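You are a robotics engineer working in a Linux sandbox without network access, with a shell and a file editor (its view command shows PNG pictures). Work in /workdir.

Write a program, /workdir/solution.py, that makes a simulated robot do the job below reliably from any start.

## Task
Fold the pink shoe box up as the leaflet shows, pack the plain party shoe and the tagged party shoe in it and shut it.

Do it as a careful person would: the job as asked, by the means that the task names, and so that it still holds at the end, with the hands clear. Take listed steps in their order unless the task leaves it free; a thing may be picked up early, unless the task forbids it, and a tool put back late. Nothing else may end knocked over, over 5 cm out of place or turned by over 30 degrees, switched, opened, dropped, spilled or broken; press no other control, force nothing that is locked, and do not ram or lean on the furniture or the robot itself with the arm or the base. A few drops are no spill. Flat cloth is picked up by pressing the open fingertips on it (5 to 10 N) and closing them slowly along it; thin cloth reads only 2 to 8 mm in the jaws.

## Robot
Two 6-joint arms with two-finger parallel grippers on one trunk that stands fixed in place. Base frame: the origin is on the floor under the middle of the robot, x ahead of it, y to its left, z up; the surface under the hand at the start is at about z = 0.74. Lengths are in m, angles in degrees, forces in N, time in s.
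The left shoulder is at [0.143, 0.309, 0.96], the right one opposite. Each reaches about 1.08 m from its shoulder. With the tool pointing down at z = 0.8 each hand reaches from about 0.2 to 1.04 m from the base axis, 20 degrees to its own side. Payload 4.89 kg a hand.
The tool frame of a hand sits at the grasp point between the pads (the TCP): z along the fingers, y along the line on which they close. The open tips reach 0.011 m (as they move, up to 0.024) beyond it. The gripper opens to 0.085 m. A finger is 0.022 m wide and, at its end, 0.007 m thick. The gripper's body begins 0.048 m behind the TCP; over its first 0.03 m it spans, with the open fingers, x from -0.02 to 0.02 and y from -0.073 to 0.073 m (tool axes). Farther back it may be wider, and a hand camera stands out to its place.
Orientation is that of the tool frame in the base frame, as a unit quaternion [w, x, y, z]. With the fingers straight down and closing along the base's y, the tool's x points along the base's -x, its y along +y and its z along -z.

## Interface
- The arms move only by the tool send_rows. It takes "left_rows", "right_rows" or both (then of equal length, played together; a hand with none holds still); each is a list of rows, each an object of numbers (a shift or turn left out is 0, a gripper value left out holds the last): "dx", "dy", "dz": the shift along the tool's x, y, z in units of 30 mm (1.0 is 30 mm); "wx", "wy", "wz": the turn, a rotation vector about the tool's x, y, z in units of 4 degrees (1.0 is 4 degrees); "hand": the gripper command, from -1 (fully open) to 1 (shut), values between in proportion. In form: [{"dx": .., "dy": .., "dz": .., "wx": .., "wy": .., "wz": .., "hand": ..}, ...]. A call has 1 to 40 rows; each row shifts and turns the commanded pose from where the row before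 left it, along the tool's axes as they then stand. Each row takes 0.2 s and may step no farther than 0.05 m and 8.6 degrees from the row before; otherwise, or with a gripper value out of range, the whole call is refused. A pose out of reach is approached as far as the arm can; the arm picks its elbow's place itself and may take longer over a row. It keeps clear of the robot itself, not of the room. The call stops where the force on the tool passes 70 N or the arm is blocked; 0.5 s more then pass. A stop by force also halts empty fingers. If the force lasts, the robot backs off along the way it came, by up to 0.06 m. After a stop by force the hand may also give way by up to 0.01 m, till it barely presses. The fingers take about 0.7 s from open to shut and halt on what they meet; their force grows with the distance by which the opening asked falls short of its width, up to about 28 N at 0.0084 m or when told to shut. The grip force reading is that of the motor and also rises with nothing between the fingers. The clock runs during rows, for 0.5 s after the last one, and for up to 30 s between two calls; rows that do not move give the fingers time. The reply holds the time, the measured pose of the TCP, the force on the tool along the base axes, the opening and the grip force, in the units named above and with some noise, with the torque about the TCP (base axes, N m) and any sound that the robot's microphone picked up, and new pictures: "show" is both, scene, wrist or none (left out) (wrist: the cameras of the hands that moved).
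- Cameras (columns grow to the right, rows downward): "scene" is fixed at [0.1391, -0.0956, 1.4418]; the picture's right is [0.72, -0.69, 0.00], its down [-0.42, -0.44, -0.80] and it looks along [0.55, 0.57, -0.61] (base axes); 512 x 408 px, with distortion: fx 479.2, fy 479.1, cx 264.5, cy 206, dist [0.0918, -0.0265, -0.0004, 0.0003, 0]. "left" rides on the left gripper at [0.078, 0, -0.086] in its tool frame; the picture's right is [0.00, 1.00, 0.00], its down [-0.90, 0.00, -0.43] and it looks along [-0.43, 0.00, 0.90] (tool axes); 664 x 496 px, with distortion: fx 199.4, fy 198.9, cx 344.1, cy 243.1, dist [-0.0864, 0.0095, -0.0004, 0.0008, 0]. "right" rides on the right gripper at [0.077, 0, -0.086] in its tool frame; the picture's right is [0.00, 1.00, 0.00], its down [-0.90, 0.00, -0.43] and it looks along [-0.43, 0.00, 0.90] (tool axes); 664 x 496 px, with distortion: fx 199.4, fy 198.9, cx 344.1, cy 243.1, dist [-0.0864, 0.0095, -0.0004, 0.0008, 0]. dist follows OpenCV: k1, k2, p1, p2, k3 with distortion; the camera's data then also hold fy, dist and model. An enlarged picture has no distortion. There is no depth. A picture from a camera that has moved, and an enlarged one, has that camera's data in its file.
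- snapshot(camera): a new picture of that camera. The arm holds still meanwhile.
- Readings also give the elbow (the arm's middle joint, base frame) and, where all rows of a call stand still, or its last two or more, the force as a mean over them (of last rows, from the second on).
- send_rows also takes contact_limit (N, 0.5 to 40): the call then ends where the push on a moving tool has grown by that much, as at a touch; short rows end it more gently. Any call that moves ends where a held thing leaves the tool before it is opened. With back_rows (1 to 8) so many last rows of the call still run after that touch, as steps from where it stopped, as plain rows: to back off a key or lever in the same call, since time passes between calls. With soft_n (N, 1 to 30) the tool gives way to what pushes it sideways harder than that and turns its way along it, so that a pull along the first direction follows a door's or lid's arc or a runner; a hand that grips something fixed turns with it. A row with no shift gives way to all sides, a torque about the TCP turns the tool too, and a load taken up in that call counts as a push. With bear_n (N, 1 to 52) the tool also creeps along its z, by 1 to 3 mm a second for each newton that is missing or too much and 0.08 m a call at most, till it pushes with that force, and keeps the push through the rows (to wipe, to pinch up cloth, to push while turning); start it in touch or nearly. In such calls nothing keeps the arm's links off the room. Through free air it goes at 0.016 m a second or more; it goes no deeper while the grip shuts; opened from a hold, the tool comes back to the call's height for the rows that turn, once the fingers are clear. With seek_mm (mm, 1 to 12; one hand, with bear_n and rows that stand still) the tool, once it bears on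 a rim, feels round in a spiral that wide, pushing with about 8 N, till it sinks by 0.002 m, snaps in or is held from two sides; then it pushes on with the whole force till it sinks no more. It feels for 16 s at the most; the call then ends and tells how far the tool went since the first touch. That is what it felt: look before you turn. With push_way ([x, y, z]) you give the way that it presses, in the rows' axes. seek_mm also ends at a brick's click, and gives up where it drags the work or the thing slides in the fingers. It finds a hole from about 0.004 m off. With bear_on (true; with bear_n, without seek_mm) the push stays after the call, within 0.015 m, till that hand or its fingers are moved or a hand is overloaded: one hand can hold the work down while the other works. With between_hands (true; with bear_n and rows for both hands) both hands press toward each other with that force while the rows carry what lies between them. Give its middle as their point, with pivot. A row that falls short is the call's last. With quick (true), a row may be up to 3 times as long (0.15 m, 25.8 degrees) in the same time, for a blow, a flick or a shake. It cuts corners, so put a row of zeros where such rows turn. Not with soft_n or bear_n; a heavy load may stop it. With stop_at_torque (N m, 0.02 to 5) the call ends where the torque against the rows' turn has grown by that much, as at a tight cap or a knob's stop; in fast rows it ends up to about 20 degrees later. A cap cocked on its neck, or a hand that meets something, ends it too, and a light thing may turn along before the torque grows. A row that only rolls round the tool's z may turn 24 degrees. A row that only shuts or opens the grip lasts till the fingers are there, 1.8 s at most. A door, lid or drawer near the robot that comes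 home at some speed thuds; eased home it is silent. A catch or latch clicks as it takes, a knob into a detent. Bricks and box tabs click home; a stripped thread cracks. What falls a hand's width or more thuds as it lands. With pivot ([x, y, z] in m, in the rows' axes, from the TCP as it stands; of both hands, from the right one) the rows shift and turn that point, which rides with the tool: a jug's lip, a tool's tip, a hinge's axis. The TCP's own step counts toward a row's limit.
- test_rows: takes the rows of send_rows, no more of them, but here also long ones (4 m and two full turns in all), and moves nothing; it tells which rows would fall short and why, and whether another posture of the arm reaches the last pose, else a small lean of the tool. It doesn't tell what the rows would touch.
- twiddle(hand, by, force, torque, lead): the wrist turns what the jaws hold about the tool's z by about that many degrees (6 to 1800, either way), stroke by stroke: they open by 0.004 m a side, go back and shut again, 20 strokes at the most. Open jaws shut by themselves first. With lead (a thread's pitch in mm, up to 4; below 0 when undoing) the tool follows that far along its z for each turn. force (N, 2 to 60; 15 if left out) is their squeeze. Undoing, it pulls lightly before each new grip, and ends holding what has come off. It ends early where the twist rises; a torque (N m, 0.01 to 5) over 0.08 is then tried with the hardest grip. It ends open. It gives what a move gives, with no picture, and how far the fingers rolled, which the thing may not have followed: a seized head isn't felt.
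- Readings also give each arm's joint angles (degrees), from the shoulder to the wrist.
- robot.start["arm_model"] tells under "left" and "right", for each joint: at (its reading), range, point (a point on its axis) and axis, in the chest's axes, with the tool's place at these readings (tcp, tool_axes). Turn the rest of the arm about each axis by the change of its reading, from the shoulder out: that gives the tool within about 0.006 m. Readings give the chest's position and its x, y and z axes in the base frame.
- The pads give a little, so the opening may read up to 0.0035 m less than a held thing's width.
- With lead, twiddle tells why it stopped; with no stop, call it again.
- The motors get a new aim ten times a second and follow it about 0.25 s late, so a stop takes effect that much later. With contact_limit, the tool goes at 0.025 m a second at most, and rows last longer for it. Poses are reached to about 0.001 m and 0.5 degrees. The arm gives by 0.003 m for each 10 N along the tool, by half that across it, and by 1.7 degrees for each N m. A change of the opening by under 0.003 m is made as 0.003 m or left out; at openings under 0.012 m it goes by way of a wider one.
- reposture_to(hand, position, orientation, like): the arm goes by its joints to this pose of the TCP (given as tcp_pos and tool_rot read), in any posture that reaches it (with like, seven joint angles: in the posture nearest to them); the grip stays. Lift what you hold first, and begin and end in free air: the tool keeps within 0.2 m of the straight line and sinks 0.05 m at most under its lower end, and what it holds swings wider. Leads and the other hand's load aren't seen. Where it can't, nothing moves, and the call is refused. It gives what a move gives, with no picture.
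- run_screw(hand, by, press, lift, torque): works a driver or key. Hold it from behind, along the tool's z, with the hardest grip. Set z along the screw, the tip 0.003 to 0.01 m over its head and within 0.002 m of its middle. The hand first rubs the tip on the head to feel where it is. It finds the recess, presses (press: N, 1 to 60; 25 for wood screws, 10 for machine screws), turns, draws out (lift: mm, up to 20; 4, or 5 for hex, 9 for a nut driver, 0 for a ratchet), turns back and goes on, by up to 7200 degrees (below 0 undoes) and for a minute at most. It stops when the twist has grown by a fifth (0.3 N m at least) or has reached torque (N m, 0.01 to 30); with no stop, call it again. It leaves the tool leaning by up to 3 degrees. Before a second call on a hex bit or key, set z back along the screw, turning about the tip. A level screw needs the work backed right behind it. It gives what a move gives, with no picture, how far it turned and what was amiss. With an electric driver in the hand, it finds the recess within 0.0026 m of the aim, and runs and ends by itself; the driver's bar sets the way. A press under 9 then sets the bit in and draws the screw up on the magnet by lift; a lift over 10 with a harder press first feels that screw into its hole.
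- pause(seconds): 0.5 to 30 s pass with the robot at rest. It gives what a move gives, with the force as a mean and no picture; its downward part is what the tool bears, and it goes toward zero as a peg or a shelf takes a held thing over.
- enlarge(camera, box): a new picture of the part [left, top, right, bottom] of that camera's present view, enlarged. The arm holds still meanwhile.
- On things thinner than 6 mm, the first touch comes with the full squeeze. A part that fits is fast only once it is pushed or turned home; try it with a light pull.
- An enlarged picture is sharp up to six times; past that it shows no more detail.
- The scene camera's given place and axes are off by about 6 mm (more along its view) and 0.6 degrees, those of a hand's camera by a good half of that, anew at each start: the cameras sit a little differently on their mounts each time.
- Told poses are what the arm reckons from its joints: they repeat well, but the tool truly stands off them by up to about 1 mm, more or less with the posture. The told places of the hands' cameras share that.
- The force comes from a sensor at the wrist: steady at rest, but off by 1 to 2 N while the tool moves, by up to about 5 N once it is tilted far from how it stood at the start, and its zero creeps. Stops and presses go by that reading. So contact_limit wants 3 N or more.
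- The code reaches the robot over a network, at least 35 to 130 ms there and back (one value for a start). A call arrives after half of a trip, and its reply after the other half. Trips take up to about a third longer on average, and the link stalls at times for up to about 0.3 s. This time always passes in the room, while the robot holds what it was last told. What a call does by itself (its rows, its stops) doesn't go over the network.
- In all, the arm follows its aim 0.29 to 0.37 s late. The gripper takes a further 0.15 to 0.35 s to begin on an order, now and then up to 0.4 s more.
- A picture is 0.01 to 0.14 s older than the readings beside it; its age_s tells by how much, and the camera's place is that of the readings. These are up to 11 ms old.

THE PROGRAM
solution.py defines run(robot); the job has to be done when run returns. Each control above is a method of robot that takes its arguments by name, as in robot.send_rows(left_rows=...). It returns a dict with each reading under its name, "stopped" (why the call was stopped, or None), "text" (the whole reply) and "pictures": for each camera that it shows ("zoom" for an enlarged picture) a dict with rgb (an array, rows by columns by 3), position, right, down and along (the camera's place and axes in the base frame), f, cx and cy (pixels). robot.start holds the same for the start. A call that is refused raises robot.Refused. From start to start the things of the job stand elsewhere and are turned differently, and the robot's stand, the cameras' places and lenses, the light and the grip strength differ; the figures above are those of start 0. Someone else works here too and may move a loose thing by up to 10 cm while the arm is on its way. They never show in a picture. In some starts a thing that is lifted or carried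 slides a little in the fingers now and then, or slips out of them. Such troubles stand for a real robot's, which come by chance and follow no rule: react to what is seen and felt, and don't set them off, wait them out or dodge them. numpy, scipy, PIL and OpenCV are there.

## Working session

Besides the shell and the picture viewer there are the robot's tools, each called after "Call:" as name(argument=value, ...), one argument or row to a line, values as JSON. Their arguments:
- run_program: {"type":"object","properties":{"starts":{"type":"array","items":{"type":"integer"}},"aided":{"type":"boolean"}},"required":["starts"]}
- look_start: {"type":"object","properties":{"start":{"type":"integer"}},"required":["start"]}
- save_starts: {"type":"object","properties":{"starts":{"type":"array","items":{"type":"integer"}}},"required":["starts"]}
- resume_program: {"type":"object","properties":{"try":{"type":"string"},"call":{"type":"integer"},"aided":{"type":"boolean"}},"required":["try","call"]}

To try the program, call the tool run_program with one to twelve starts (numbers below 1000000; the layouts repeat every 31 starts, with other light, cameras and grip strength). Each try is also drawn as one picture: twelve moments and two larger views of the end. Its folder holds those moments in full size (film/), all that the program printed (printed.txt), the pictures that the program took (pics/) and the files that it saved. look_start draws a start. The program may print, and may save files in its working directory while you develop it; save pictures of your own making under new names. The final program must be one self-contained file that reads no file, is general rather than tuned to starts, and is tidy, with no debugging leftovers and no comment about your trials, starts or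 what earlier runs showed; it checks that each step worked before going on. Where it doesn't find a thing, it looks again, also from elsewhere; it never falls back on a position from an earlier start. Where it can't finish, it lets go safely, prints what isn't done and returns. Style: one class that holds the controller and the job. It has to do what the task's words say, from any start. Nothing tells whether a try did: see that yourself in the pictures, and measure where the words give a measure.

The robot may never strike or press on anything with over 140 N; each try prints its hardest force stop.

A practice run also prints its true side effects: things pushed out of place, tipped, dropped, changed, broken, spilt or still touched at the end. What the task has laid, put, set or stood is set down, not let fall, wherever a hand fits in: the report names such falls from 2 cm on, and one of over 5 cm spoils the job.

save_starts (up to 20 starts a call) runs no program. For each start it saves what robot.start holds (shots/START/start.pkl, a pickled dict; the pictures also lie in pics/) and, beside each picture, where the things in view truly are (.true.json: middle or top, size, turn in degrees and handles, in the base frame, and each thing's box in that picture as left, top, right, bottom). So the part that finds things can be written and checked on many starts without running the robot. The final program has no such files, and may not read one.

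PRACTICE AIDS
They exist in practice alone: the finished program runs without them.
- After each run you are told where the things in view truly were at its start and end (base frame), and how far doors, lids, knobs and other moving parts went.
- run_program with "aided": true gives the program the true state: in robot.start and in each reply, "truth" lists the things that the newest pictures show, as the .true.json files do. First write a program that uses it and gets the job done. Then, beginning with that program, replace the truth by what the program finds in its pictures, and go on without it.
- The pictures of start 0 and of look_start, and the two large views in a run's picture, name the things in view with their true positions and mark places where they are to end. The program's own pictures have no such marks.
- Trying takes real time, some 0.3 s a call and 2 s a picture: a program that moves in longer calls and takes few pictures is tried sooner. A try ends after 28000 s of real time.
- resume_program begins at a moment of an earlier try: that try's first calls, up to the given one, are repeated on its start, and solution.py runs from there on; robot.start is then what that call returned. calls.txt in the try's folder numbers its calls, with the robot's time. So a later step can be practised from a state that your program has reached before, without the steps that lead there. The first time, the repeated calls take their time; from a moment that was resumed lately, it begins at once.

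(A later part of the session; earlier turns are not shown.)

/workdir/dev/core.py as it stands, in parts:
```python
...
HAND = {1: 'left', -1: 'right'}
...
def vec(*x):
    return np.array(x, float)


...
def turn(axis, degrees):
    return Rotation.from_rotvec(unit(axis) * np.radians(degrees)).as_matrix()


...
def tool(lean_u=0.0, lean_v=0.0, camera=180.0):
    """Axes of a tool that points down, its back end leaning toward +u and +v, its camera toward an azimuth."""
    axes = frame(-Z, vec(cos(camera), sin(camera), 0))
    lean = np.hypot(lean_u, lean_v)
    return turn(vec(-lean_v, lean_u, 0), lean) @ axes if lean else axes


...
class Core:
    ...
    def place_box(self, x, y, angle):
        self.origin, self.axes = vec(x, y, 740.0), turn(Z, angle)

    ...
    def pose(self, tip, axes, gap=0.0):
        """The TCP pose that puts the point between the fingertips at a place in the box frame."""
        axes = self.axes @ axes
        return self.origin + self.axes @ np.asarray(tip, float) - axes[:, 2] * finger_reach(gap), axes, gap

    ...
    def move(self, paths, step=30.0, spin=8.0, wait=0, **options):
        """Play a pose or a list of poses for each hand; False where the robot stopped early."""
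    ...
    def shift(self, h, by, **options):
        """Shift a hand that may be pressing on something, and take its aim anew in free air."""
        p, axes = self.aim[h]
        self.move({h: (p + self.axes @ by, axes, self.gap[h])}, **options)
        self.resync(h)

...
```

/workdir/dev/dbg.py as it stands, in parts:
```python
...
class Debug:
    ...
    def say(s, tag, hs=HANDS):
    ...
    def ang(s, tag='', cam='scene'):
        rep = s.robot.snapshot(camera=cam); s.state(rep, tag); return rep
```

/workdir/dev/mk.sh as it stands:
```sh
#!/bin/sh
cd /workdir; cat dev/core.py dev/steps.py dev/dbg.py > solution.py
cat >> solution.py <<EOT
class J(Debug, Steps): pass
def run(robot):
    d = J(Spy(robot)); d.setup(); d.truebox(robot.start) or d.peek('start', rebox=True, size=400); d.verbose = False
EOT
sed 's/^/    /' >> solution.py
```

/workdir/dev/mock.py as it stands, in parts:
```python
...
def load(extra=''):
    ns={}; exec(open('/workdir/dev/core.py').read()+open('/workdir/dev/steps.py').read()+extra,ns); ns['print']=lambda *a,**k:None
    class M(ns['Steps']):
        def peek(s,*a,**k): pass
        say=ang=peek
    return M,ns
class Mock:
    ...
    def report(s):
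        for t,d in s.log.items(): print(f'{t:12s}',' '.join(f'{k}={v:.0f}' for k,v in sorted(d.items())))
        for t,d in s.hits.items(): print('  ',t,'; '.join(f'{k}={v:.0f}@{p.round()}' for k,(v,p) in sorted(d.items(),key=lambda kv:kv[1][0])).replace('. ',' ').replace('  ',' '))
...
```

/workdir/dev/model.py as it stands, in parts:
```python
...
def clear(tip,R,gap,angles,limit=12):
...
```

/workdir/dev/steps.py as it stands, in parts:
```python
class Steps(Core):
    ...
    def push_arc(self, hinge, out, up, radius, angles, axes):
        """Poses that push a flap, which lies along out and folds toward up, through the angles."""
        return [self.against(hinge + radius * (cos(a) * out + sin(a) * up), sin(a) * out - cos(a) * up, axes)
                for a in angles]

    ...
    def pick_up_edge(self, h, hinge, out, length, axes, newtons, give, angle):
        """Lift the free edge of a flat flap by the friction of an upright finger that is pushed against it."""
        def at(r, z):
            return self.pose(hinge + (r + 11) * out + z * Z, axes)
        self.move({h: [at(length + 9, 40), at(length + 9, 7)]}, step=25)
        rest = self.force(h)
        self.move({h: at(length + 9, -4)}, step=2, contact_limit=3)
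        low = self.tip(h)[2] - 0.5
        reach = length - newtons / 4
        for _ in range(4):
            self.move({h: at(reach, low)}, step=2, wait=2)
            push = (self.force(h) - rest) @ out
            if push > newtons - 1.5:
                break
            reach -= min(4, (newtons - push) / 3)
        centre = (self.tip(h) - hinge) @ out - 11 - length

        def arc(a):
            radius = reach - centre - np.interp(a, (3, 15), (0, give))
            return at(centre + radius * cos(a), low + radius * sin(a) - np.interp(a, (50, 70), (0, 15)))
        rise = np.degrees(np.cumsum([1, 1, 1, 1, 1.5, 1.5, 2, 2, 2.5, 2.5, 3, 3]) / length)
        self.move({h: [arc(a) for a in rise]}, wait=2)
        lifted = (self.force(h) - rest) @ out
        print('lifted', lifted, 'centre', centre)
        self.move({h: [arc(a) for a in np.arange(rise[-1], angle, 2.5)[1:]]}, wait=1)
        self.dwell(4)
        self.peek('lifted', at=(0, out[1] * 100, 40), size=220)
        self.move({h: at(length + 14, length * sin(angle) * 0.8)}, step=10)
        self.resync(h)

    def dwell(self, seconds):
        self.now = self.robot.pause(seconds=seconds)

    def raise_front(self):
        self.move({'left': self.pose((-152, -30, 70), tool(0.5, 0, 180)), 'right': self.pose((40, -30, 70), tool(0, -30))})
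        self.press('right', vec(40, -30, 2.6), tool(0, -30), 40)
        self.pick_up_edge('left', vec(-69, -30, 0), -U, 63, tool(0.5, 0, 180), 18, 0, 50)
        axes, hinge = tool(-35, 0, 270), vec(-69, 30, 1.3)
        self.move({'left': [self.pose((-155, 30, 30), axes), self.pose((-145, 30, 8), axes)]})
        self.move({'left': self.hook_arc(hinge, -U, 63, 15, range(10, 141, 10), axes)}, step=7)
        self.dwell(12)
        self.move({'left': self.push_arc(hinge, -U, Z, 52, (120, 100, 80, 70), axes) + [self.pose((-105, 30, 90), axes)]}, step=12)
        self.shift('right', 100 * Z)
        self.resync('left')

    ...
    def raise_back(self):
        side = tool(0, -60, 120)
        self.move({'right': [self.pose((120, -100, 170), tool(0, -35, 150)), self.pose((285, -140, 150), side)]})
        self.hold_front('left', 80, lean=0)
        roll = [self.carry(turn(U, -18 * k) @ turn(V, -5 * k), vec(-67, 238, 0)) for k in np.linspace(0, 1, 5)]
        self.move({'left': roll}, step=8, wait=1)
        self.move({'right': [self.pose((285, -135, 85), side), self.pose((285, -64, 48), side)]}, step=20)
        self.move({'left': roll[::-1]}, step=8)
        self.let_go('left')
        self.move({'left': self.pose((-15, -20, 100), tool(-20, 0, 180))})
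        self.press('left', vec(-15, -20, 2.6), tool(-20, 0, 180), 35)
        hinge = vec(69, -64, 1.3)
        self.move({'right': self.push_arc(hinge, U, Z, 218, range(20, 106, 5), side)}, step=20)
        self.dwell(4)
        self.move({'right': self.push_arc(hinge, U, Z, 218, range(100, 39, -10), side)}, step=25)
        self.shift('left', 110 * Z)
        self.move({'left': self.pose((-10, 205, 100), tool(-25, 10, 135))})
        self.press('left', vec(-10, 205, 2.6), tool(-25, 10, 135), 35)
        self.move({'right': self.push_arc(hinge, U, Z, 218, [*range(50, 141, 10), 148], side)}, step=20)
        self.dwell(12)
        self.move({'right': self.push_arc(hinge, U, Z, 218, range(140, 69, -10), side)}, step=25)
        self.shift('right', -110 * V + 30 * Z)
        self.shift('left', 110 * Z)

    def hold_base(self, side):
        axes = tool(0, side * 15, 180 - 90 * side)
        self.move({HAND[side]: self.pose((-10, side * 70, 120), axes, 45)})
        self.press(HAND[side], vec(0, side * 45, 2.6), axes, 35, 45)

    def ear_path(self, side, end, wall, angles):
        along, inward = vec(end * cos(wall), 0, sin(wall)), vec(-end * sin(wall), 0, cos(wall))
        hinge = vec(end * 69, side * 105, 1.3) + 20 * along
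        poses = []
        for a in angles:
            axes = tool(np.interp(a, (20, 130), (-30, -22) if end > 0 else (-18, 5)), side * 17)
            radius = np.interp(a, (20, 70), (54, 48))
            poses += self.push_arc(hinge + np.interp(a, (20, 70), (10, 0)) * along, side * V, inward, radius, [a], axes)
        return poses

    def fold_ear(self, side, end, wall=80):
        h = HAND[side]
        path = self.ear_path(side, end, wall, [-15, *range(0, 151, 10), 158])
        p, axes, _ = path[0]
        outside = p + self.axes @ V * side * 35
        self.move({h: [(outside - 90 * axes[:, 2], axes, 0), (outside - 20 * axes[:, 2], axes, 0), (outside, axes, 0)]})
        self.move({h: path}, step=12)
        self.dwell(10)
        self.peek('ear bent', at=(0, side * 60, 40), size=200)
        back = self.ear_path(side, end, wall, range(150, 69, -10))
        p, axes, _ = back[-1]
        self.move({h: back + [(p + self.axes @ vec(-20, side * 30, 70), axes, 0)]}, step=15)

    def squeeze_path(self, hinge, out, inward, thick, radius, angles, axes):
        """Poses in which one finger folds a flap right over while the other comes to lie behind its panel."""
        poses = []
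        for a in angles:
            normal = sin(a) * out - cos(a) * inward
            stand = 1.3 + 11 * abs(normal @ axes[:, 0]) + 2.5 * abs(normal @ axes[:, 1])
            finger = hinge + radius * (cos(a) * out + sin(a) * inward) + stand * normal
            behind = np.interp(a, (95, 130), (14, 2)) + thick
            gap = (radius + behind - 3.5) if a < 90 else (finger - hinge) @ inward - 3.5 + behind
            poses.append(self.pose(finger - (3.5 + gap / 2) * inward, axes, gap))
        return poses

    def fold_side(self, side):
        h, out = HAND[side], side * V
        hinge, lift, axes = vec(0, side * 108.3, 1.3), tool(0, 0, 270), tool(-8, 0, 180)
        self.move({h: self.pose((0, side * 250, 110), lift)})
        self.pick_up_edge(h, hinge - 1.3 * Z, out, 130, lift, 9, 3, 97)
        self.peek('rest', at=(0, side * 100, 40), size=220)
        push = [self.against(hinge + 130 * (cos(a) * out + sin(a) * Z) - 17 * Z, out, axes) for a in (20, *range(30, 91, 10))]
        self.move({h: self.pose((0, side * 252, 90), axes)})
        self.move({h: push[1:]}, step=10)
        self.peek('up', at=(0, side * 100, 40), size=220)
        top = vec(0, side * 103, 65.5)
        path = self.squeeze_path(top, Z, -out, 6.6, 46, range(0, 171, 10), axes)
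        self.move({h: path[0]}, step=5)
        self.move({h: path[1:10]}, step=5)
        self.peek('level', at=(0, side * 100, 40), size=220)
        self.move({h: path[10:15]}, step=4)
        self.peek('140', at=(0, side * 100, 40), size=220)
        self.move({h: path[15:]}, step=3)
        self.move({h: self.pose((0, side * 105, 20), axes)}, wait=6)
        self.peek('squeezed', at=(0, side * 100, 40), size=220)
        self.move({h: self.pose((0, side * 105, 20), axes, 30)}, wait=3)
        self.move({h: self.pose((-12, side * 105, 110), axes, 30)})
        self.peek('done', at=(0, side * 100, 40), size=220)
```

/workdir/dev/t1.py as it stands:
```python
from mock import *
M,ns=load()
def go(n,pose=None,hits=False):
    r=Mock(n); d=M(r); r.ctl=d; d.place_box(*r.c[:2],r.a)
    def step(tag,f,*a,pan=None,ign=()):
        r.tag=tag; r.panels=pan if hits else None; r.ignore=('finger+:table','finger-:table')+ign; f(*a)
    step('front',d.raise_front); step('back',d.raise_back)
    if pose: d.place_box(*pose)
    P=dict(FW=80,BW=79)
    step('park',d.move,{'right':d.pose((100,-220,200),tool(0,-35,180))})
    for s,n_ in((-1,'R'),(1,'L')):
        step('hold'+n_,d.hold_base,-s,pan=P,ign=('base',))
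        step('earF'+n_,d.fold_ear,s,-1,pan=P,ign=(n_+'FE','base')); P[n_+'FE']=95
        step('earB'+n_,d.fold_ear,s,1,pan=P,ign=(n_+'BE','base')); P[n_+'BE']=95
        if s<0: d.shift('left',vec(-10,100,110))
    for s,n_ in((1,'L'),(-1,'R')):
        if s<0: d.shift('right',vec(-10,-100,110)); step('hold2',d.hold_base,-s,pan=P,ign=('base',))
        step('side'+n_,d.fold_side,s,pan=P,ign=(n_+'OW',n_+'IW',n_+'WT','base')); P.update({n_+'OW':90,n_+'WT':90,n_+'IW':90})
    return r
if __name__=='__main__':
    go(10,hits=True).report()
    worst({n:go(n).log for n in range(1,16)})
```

```bash
cd /workdir; python3 - <<'EOF'
s=open('/workdir/dev/steps.py').read()
s=s.replace("range(10, 141, 10), axes)}, step=7)\n        self.dwell(12)","range(10, 131, 10), axes)}, step=7)\n        self.move({'left': self.push_arc(hinge, -U, Z, 50, (140, 150, 160), axes)}, step=5)\n        self.dwell(12); self.say('front bent'); self.ang()")
s=s.replace("52, (120, 100, 80, 70), axes)","50, (140, 120, 100, 80, 70), axes)")
i=s.index("        self.move({'right': self.push_arc(hinge, U, Z, 218, [*range(50"); j=s.index("        self.shift('left', 110 * Z)\n\n    def hold_base")
s=s[:i]+'''        sweep = []
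        for a in range(50, 141, 10):
            k = np.interp(a, (90, 140), (0, 1))
            axes = tool(15 * k, 40 * k - 60, 120)
            sweep += self.push_arc(hinge + 34 * k * V, U, Z, 218, [a], axes)
        self.move({'right': sweep}, step=20)
        hinge = hinge + 34 * V
        self.move({'right': self.push_arc(hinge, U, Z, 52, [138], axes)}, step=8); self.say('slid')
        self.peek('slid', at=(0, 0, 80), size=280)
        self.move({'right': self.push_arc(hinge, U, Z, 52, (145, 152, 160), axes)}, step=4)
        self.dwell(12); self.say('back bent')
        self.peek('bent', at=(0, 0, 80), size=280)
        back = [self.push_arc(hinge, U, Z, 52, [a], tool(np.interp(a, (85, 140), (45, 15)), -30, 120))[0] for a in range(150, 79, -10)]
        self.move({'right': back + [self.pose((130, -190, 70), tool(30, -30, 120)), self.pose((110, -240, 170), tool(0, -30, 150))]}, step=20)
'''+s[j:]
s=s.replace("np.interp(a, (3, 15), (0, give))","np.interp(a, (3, 15, 30, 55), (0, give, give, -1))").replace("np.interp(a, (50, 70), (0, 15))","np.interp(a, (65, 90), (0, 8))").replace("lift, 9, 3, 97)","lift, 8, 1.5, 97)")
s=s.replace("        self.dwell(4)\n        self.peek('lifted', at=(0, out[1] * 100, 40), size=220)\n","        if give: self.dwell(4); self.peek('lifted', at=(0, out[1] * 100, 40), size=220)\n")
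s=s.replace("[-15, *range(0, 151, 10), 158]","[-30 if end > 0 else -18, *range(0, 151, 10), 158]")
s=s.replace("- 17 * Z, out, axes) for a in (20,","- np.interp(a, (30, 90), (24, 20)) * Z, out, axes) for a in (20,")
open('/workdir/dev/steps.py','w').write(s)
s=open('/workdir/dev/core.py').read()
s=s.replace('''        p, axes = self.aim[h]
        self.move({h: (p + self.axes @ by, axes, self.gap[h])}, **options)
''','''        goal = self.aim[h][0] + self.axes @ by, self.aim[h][1], self.gap[h]
        self.move({h: goal}, **options) or self.move({h: goal}, **options)
''')
open('/workdir/dev/core.py','w').write(s)
EOF
dev/mk.sh <<'EOF'
d.raise_front(); d.peek('front', rebox=True)
d.raise_back(); d.peek('back', rebox=True)
EOF
cd dev; cat > t3.py <<'EOF'
from t1 import *
go(10).report()
EOF
python3 t3.py | head -3
```

```text
front        arms=18 elb=31 errl=0 errr=0 j5=71 j6=99 leafu=104 low=47 wallv=275
back         arms=59 elb=40 errl=0 errr=0 j5=35 j6=57 leafu=330 low=56 wallv=333
park         arms=415 elb=40 errr=0 j5=59 j6=124 leafu=96 low=162 wallv=-193
```

Call:
run_program(
  starts=[10],
  aided=true,
)

```text
start 10: the program ran to its end; ended at 138 s after 46 calls; force stops 0; side effects: none; picture: runs/026_start10/film.png
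truly, at the start (base frame, m): pink shoe box middle [0.659, -0.012, 0.741], turned -126.0 degrees; plain party shoe middle [0.974, 0.12, 0.76], turned -64.0 degrees; pink shoe box inside top [0.663, -0.014, 0.743], turned -126.0 degrees; tagged party shoe middle [0.6, -0.288, 0.76], turned -12.0 degrees; pink shoe box left front ear middle [0.657, 0.157, 0.741], turned to -0.0 degrees (shut 90.0, open 0.0); pink shoe box right back ear middle [0.661, -0.18, 0.741], turned to 0.0 degrees (shut 90.0, open 0.0); pink shoe box right lid wing middle [0.753, -0.227, 0.741], turned to 0.0 degrees (shut 90.0, open 0.0); pink shoe box left inner wall middle [0.781, 0.159, 0.741], turned to 0.0 degrees (shut 90.0, open 0.0); pink shoe box left wall top middle [0.761, 0.131, 0.741], turned to 0.0 degrees (shut 90.0, open 0.0); pink shoe box right inner wall middle [0.538, -0.182, 0.741], turned to 0.0 degrees (shut 90.0, open 0.0); pink shoe box right wall top middle [0.558, -0.154, 0.741], turned to 0.0 degrees (shut 90.0, open 0.0); pink shoe box left outer wall middle [0.741, 0.102, 0.741], turned to 0.0 degrees (shut 90.0, open 0.0); pink shoe box right outer wall middle [0.578, -0.126, 0.741], turned to 0.0 degrees (shut 90.0, open 0.0); pink shoe box front wall middle [0.578, 0.047, 0.741], turned to 0.0 degrees (shut 90.0, open 0.0); pink shoe box back wall middle [0.741, -0.07, 0.741], turned to -0.0 degrees (shut 90.0, open 0.0); pink shoe box lid middle [0.822, -0.128, 0.741], turned to -0.0 degrees (shut 90.0, open 0.0)
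truly, at the end (base frame, m): pink shoe box middle [0.661, -0.011, 0.742], turned -125.0 degrees; plain party shoe middle [0.974, 0.12, 0.76], turned -64.0 degrees; pink shoe box inside top [0.665, -0.013, 0.743], turned -125.0 degrees; tagged party shoe middle [0.6, -0.288, 0.76], turned -12.0 degrees; pink shoe box left lid wing middle [0.784, 0.051, 0.874], turned to 1.0 degrees (shut 90.0, open 0.0); pink shoe box left inner wall middle [0.782, 0.161, 0.742], turned to 0.6 degrees (shut 90.0, open 0.0); pink shoe box left wall top middle [0.762, 0.132, 0.742], turned to -0.6 degrees (shut 90.0, open 0.0); pink shoe box left front ear middle [0.67, 0.145, 0.772], turned to -27.2 degrees (shut 90.0, open 0.0); pink shoe box left outer wall middle [0.742, 0.104, 0.742], turned to 0.1 degrees (shut 90.0, open 0.0); pink shoe box left back ear middle [0.804, 0.053, 0.772], turned to -21.9 degrees (shut 90.0, open 0.0); pink shoe box right lid wing middle [0.646, -0.147, 0.874], turned to -1.0 degrees (shut 90.0, open 0.0); pink shoe box right back ear middle [0.65, -0.166, 0.772], turned to -21.9 degrees (shut 90.0, open 0.0); pink shoe box right inner wall middle [0.541, -0.182, 0.742], turned to -0.0 degrees (shut 90.0, open 0.0); pink shoe box lid middle [0.715, -0.048, 0.872], turned to 0.9 degrees (shut 90.0, open 0.0); pink shoe box right wall top middle [0.561, -0.154, 0.742], turned to -0.0 degrees (shut 90.0, open 0.0); pink shoe box front wall middle [0.605, 0.029, 0.773], turned to 91.1 degrees (shut 90.0, open 0.0)
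truly, parts that move: pink shoe box left front ear turns from 90 (shut) to 0 (open) degrees: -0 at the start, -54.1 to -0 on the way, -27.2 at the end; pink shoe box right back ear turns from 90 (shut) to 0 (open) degrees: 0 at the start, -45.6 to 0 on the way, -21.9 at the end; pink shoe box right lid wing turns from 90 (shut) to 0 (open) degrees: 0 at the start, -1.1 to 6.3 on the way, -1 at the end; pink shoe box left inner wall turns from 90 (shut) to 0 (open) degrees: 0 at the start, 0 to 1.4 on the way, 0.6 at the end; pink shoe box left wall top turns from 90 (shut) to 0 (open) degrees: 0 at the start, -0.7 to 1.6 on the way, -0.6 at the end; pink shoe box right inner wall turns from 90 (shut) to 0 (open) degrees: 0 at the start, 0 to 0 on the way, -0 at the end; pink shoe box right wall top turns from 90 (shut) to 0 (open) degrees: 0 at the start, 0 to 0 on the way, -0 at the end; pink shoe box left outer wall turns from 90 (shut) to 0 (open) degrees: 0 at the start, 0 to 3.6 on the way, 0.1 at the end
[3] pressed |r [ 40.3 -29.9 2.9] F[-5.8 -7.8 40.6] w0.0
[5] |l [-151.7 -29.5 0.1] F[-0.1 -0.7 1.7] w0.0 STOP stopped in row 6 (left hand): the force on the tool changed by as much as was asked; the commanded pose now lies on the row's line, as far along as the tool got
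lifted 15.019094741383398 centre -1.4558460219948586
[15] front bent |l [-24.6 30.2 23.3] F[-8.6 2. 6.8] w0.0 err[-1.6 0.2 2.4] |r [ 42.6 -28.9 3.2] F[ 2.9 -4.7 38.7] w0.0 err[2.2 0.9 0.3]
   TRUTH   box [2.4 1.8 1. ] a0.0 t0 BW=0 FW=154 L=-0 LFE=-54 LOW=0 LWT=-0 RBE=0 RFE=-54 RIW=-0 RLW=0 ROW=0 RWT=-0
   TRUTH front  box [2.4 1.8 1. ] a0.0 t0 BW=0 FW=92 L=-0 LBE=0 LFE=-29 LOW=0 RBE=0 RFE=-29 RIW=-0 RLW=0 ROW=0 RWT=-0
[30] pressed |l [-14.2 -19.6 6. ] F[-4.5 0.1 35.1] w0.0
[37] pressed |l [-10.2 204.9 7.1] F[-7.4 -4.6 34.5] w0.0
[39] slid |l [-10.1 205. 7. ] F[-6.9 -3.9 34.5] w0.0 |r [ 32.8 -30.1 40. ] F[-0.1 -0.4 3.5] w0.0
   TRUTH slid  box [-0.6  0.8  2. ] a1.0 t0 BW=136 FW=91 L=2 LBE=-3 LFE=-27 LIW=1 LLW=1 LOW=-0 LWT=-1 RBE=-3 RLW=-1 ROW=0
[42] back bent |l [ -9.9 205.3 7. ] F[-6.4 -3.1 34. ] w0.0 |r [ 22.9 -30.3 28.3] F[ 3.1 -2.2 9.7] w0.0 err[ 0.9 -0.4 4.2]
   TRUTH bent  box [-1.4  0.2  1. ] a1.0 t0 BW=152 FW=91 L=2 LBE=-46 LFE=-27 LIW=1 LLW=1 LOW=-0 LWT=-1 RBE=-46 RLW=-1 ROW=0
   TRUTH back  box [-1.4  0.2  2. ] a1.0 t0 FW=91 L=1 LBE=-22 LFE=-27 LIW=1 LLW=1 LOW=0 LWT=-1 RBE=-22 RIW=-0 RLW=-1 RWT=-0
```

```bash
cd /workdir/dev; cat > t4.py <<'EOF'
from model import *
res=[]
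for lu in (-30,-20,-10,0):
  for lv in (20,27,34):
    for cam in (150,180,210):
      R=tool(lu,lv,cam); best=None
      for tv in (150,158,165):
       for tz in (22,32):
        for tu in range(100,140,4):
            c=clear(vec(tu,tv,tz),R,0,dict(BW=90,FW=90,LBE=-26),limit=30)
            e=min([v for k,v in c.items() if k.endswith('LBE')]+[30]); w=min([v for k,v in c.items() if k.endswith('LLW') or k.endswith(':L')]+[30])
            if e>=6:
                # does a sweep along -u catch the ear? overlap depth
                w2=min(min([v for k,v in clear(vec(x,tv,tz),R,0,dict(BW=90,FW=90,LBE=-26),limit=30).items() if k.endswith('LLW') or k.endswith(':L')]+[30]) for x in (tu,tu-15,tu-30,tu-45))
                res.append((round(w2),lu,lv,cam,tu,tv,tz,round((vec(tu,tv,tz)-280*R[:,2])[:2]@vec(.26,.97)))); break
res=[r for r in res if r[0]>=8 and r[5]<=158]
for r in sorted(res,key=lambda r:r[-1])[:14]: print(r)
EOF
time python3 t4.py
```

```text
(8, -10, 34, 210, 124, 150, 22, 317)
(8, -10, 34, 210, 120, 158, 22, 324)
(11, 0, 34, 210, 120, 150, 22, 329)
(11, 0, 34, 210, 120, 150, 32, 329)
(19, 0, 34, 210, 120, 158, 22, 336)
(18, 0, 34, 210, 120, 158, 32, 336)
real	1m26.824s
user	1m23.770s
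sys	0m2.573s
```

```bash
cd /workdir/dev; cat > t5.py <<'EOF'
from model import *
st=pickle.load(open('/workdir/shots/10/start.pkl','rb')); c=st['pictures']['scene']
def back(px,z):
    K=np.array([[c['f'],0,c['cx']],[0,c['fy'],c['cy']],[0,0,1]]); x,y=cv2.undistortPoints(np.array([[px]],float),K,np.array(c['dist']))[0,0]
    d=x*np.array(c['right'])+y*np.array(c['down'])+np.array(c['along']); o=1000*np.array(c['position']); p=o+d*(z-o[2])/d[2]
    return (turn(Z,-45).T@(p-vec(659,-12,0))).round()
print('floor line',back((0,388),0),back((168,313),0))
print('table left edge',back((100,167),740),back((338,88),740))
print('corner line', [back((343,60),z) for z in (740,780,820,860)])
EOF
python3 t5.py; python3 - <<'EOF'
import cv2,numpy as np
im=cv2.imread('/workdir/shots/10/pics/000_scene.png'); im=np.clip(255*(im/255.)**.7,0,255).astype(np.uint8)
cv2.imwrite('/workdir/pics/a.png',np.hstack([cv2.resize(im[0:160,250:410],(480,480)),cv2.resize(im[248:408,0:160],(480,480))]))
EOF
```

```text
floor line [-631.  517.    0.] [-75. 496.   0.]
table left edge [-139.  494.  740.] [583. 485. 740.]
corner line [array([693., 608., 740.]), array([646., 553., 780.]), array([599., 498., 820.]), array([551., 443., 860.])]
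```

View /workdir/pics/a.png

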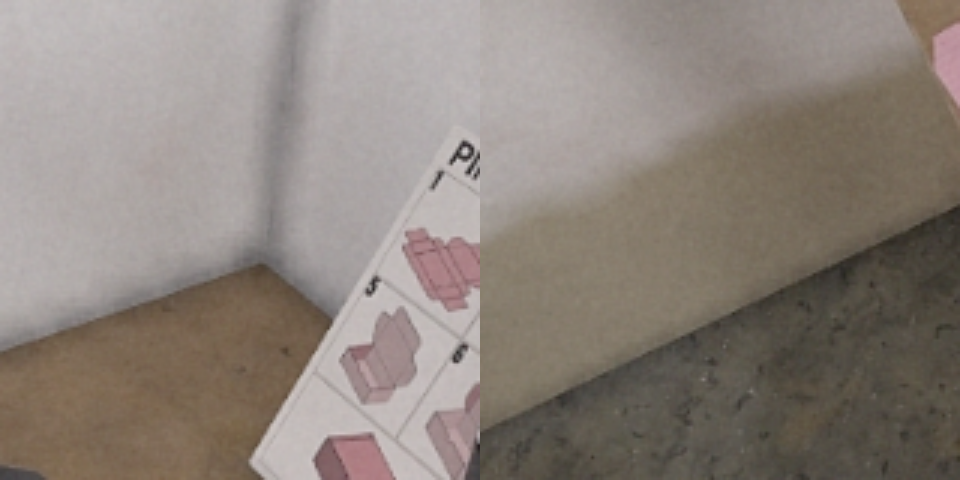

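```bash
cd /workdir; python3 - <<'EOF'
s=open('/workdir/dev/steps.py').read()
i=s.index("    def ear_path("); j=s.index("    def squeeze_path(")
s=s[:i]+'''    def ear_path(self, side, end, angles):
        hinge = vec(end * 69, side * 105, 24)
        poses = []
        for a in angles:
            if end > 0:
                k = np.interp(a, (-20, 60), (0, 1))
                axes = tool(-5 - 17 * k, side * (34 - 17 * k), 180 + side * 30 * (1 - k))
            else:
                axes = tool(np.interp(a, (20, 130), (-12, 5)), side * 17)
            poses += self.push_arc(hinge, side * V, -end * U, np.interp(a, (0, 70), (54, 48)), [a], axes)
        return poses

    def fold_ear(self, side, end):
        h = HAND[side]
        path = self.ear_path(side, end, [*range(-50, 151, 10), 160])
        p, axes, _ = path[0]
        above = p - 75 * axes[:, 2]
        self.move({h: [(above + self.axes @ vec(-70 * (end + 1), side * 25, 10), axes, 0), (above + self.axes @ V * side * 15, axes, 0), path[0]]})
        self.move({h: path}, step=12)
        self.dwell(10); self.ang('ear bent')
        back = self.ear_path(side, end, range(150, 69, -10))
        p, axes, _ = back[-1]
        self.move({h: back + [(p + self.axes @ vec(-20, side * 30, 70), axes, 0)]}, step=15)

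'''+s[j:]
open('/workdir/dev/steps.py','w').write(s)
EOF
dev/mk.sh <<'EOF'
d.move({'right': d.pose((0,-230,160),tool(0,-25,180))})
d.hold_base(1)
for e in (-1, 1):
    d.fold_ear(-1, e); d.ang('ear')
d.verbose = True
d.fold_side(-1)
EOF
cd dev; cat > t3.py <<'EOF'
from mock import *
M,ns=load()
r=Mock(10); d=M(r); r.ctl=d; d.place_box(*r.c[:2],r.a)
def step(tag,f,*a,pan=None,ign=()):
    r.tag=tag; r.panels=pan; r.ignore=('finger+:table','finger-:table')+ign; f(*a)
P=dict(FW=90,BW=90,RFE=-27,LFE=-27,RBE=-22,LBE=-22)
step('park',d.move,{'right':d.pose((0,-230,160),tool(0,-25,180))})
step('hold',d.hold_base,1,pan=P,ign=('base',))
step('F',d.fold_ear,-1,-1,pan=P,ign=('RFE',)); P['RFE']=95
step('B',d.fold_ear,-1,1,pan=P,ign=('RBE',))
r.report()
EOF
python3 t3.py
```

```text
park         arms=380 elb=33 errr=0 j5=70 j6=137 leafu=90 low=162 wallv=-147
hold         arms=249 elb=74 errl=0 j5=76 j6=63 leafu=28 low=66 wallv=292
F            arms=59 elb=30 errr=0 j5=73 j6=111 leafu=20 low=78 wallv=-31
B            arms=53 elb=23 errr=0 j5=64 j6=100 leafu=157 low=66 wallv=-25
   hold l link:L=0@[ 0 45 33.]; l link:LLW=4@[-5 57 76.]; l link:T=6@[-7 64 98.]; l link:BW=10@[ 0 45 11.]; l link:FW=10@[ 0 45 11.]
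   B r link:RLW=0@[ 72 -160  24.]; r link:RFE=3@[ 25 -83 24.]; r finger+:RFE=5@[ 21 -97 24.]; r finger-:RFE=6@[ 22 -90 24.]; r plug:RLW=9@[ 41 -64 24.]; r plug:L=10@[ 41 -64 24.]
```

Call:
resume_program(
  try="026_start10",
  call=46,
  aided=true,
)

```text
start 10: the program ran to its end; ended at 248 s after 42 calls; force stops 0; side effects: shoebox is still touched; picture: runs/027_start10/film.png
truly, at the start (base frame, m): pink shoe box middle [0.659, -0.012, 0.741], turned -126.0 degrees; plain party shoe middle [0.974, 0.12, 0.76], turned -64.0 degrees; pink shoe box inside top [0.663, -0.014, 0.743], turned -126.0 degrees; tagged party shoe middle [0.6, -0.288, 0.76], turned -12.0 degrees; pink shoe box left front ear middle [0.657, 0.157, 0.741], turned to -0.0 degrees (shut 90.0, open 0.0); pink shoe box right back ear middle [0.661, -0.18, 0.741], turned to 0.0 degrees (shut 90.0, open 0.0); pink shoe box right lid wing middle [0.753, -0.227, 0.741], turned to 0.0 degrees (shut 90.0, open 0.0); pink shoe box left inner wall middle [0.781, 0.159, 0.741], turned to 0.0 degrees (shut 90.0, open 0.0); pink shoe box left wall top middle [0.761, 0.131, 0.741], turned to 0.0 degrees (shut 90.0, open 0.0); pink shoe box right inner wall middle [0.538, -0.182, 0.741], turned to 0.0 degrees (shut 90.0, open 0.0); pink shoe box right wall top middle [0.558, -0.154, 0.741], turned to 0.0 degrees (shut 90.0, open 0.0); pink shoe box left outer wall middle [0.741, 0.102, 0.741], turned to 0.0 degrees (shut 90.0, open 0.0); pink shoe box right outer wall middle [0.578, -0.126, 0.741], turned to 0.0 degrees (shut 90.0, open 0.0); pink shoe box front wall middle [0.578, 0.047, 0.741], turned to 0.0 degrees (shut 90.0, open 0.0); pink shoe box back wall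 middle [0.741, -0.07, 0.741], turned to -0.0 degrees (shut 90.0, open 0.0); pink shoe box lid middle [0.822, -0.128, 0.741], turned to -0.0 degrees (shut 90.0, open 0.0)
truly, at the end (base frame, m): pink shoe box middle [0.663, -0.011, 0.741], turned -125.0 degrees; plain party shoe middle [0.974, 0.12, 0.76], turned -64.0 degrees; pink shoe box inside top [0.666, -0.013, 0.743], turned -125.0 degrees; tagged party shoe middle [0.6, -0.288, 0.76], turned -12.0 degrees; pink shoe box right lid wing middle [0.653, -0.148, 0.874], turned to 31.4 degrees (shut 90.0, open 0.0); pink shoe box back wall middle [0.722, -0.053, 0.773], turned to 83.4 degrees (shut 90.0, open 0.0); pink shoe box front wall middle [0.604, 0.031, 0.773], turned to 85.4 degrees (shut 90.0, open 0.0); pink shoe box left outer wall middle [0.744, 0.103, 0.742], turned to 0.1 degrees (shut 90.0, open 0.0); pink shoe box right front ear middle [0.568, -0.074, 0.774], turned to 87.8 degrees (shut 90.0, open 0.0); pink shoe box right back ear middle [0.635, -0.121, 0.775], turned to 87.9 degrees (shut 90.0, open 0.0); pink shoe box left back ear middle [0.809, 0.05, 0.77], turned to -21.8 degrees (shut 90.0, open 0.0); pink shoe box left front ear middle [0.67, 0.147, 0.771], turned to -27.2 degrees (shut 90.0, open 0.0); pink shoe box left wall top middle [0.764, 0.132, 0.742], turned to -0.6 degrees (shut 90.0, open 0.0); pink shoe box right outer wall middle [0.582, -0.125, 0.742], turned to 1.0 degrees (shut 90.0, open 0.0); pink shoe box lid middle [0.731, -0.059, 0.871], turned to 0.6 degrees (shut 90.0, open 0.0); pink shoe box right wall top middle [0.561, -0.153, 0.743], turned to -0.6 degrees (shut 90.0, open 0.0)
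truly, parts that move: pink shoe box left front ear turns from 90 (shut) to 0 (open) degrees: -0 at the start, -54.1 to -0 on the way, -27.2 at the end; pink shoe box right back ear turns from 90 (shut) to 0 (open) degrees: 0 at the start, -45.6 to 156 on the way, 87.9 at the end; pink shoe box right lid wing turns from 90 (shut) to 0 (open) degrees: 0 at the start, -1.1 to 31.5 on the way, 31.4 at the end; pink shoe box left inner wall turns from 90 (shut) to 0 (open) degrees: 0 at the start, 0 to 1.4 on the way, 0.6 at the end; pink shoe box left wall top turns from 90 (shut) to 0 (open) degrees: 0 at the start, -0.7 to 1.6 on the way, -0.6 at the end; pink shoe box right inner wall turns from 90 (shut) to 0 (open) degrees: 0 at the start, -1.4 to 6.8 on the way, -1.3 at the end; pink shoe box right wall top turns from 90 (shut) to 0 (open) degrees: 0 at the start, -0.6 to 7 on the way, -0.6 at the end; pink shoe box left outer wall turns from 90 (shut) to 0 (open) degrees: 0 at the start, 0 to 3.6 on the way, 0.1 at the end
 F[-6. -1.4 33.8] w43.5
   TRUTH ear bent  box [0.8 0.6 1. ] a0.0 t0 BW=88 FW=86 L=1 LBE=-22 LFE=-27 LLW=1 LOW=0 LWT=-1 RBE=-22 RFE=157 ROW=0 RWT=0
   TRUTH ear  box [0.8 0.6 1. ] a0.0 t0 BW=88 FW=86 L=1 LBE=-22 LFE=-27 LOW=0 LWT=-1 RFE=94 RIW=0 RLW=-1 ROW=0 RWT=0
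   TRUTH ear bent  box [0.8 0.6 1. ] a0.0 t0 BW=83 FW=86 L=1 LBE=-22 LFE=-27 LOW=0 LWT=-1 RBE=156 RFE=94 RLW=31 ROW=0 RWT=0
   TRUTH ear  box [0.8 0.6 1. ] a0.0 t0 BW=83 FW=86 LBE=-22 LFE=-27 LOW=0 LWT=-1 RBE=93 RFE=94 RIW=0 RLW=31 ROW=0 RWT=0
[17] |r [ -0.5 -251.1 109.8] F[-0.7 -0. 0.6] w0.0
[18] |r [ -0.6 -258.9 6.6] F[ 0.3 -0.5 0.7] w0.0
[19] |r [ -0.8 -258.7 -0.1] F[-0.4 -0.4 1. ] w0.0 STOP stopped in row 6 (right hand): the force on the tool changed by as much as was asked; the commanded pose now lies on the row's line, as far along as the tool got
[20] |r [ -0.5 -249. -0.1] F[-3.2 -4.5 2.8] w0.0 err[-0.4 -1.6 0.5]
[21] |r [ -0.3 -248.9 -0.1] F[-2.5 -8.7 3.8] w0.0 err[-0.3 -2.8 0.5]
[22] |r [ -0.2 -246.5 20. ] F[ 0.2 -8.1 1.7] w0.0 err[-0.1 -3. -0.7]
lifted 7.577921433742557 centre -0.42914069622435136
[23] |r [ -0.1 -108.8 118.9] F[-0.9 -0.5 0.4] w0.0
   TRUTH lifted  box [0.8 0.6 1. ] a0.0 t0 BW=83 FW=86 L=1 LBE=-22 LFE=-27 LLW=1 LOW=0 LWT=-1 RBE=93 RFE=94 RLW=31 ROW=1
[27] |r [ -0. -263.6 103. ] F[-0.3 -0.1 0.5] w0.0
   TRUTH rest  box [0.8 0.6 1. ] a0.0 t0 BW=83 FW=86 L=1 LBE=-22 LFE=-27 LLW=1 LOW=0 LWT=-1 RBE=93 RFE=94 RIW=-1 RWT=-1
[29] |r [ 0.9 -252.6 89.3] F[-0. -0.1 0.3] w0.0
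[30] |r [ 0.3 -116.1 110.6] F[-0.1 -0.3 0. ] w0.0
   TRUTH up  box [0.8 0.6 1. ] a0.0 t0 BW=83 FW=86 L=1 LBE=-22 LFE=-27 LOW=0 LWT=-1 RBE=93 RFE=94 RLW=31 ROW=1 RWT=-1
[32] |r [ 0.4 -142.7 111.4] F[-0.1 0.1 0. ] w63.6
[33] |r [ -0.1 -93.6 67.9] F[-0.4 -0.5 0.8] w63.6 err[-0.1 -1.5 -0.5]
   TRUTH level  box [1.6 1.1 1. ] a0.0 t0 BW=83 FW=86 L=1 LBE=-22 LFE=-27 LOW=0 LWT=-1 RBE=93 RFE=94 RLW=31 ROW=1 RWT=-1
[35] |r [ 0. -93.6 33. ] F[-0. -0.3 0.7] w37.9
   TRUTH 140  box [1.6 1.1 1. ] a0.0 t0 BW=83 FW=86 LBE=-22 LFE=-27 LOW=0 LWT=-1 RBE=93 RFE=94 RIW=-1 RLW=31 ROW=1 RWT=-1
[37] |r [ -0.1 -104.3 20.5] F[-0. 0.4 0.5] w17.2
[38] |r [ -0.2 -105.6 20. ] F[-0.5 0.3 0.7] w3.2
   TRUTH squeezed  box [1.6 1.1 1. ] a0.0 t0 BW=83 FW=85 LBE=-22 LFE=-27 LOW=0 LWT=-1 RBE=88 RFE=88 RIW=-1 RLW=31 ROW=1 RWT=-1
[40] |r [ -0.1 -105.9 19.7] F[ 0.7 -0.5 0.4] w30.0
[41] |r [ -12.3 -105.9 110.3] F[ 0. -0.4 0.4] w30.0
   TRUTH done  box [1.6 1.1 1. ] a0.0 t0 BW=83 FW=85 L=1 LBE=-22 LFE=-27 LOW=0 LWT=-1 RBE=88 RFE=88 RLW=31 ROW=1 RWT=-1
```

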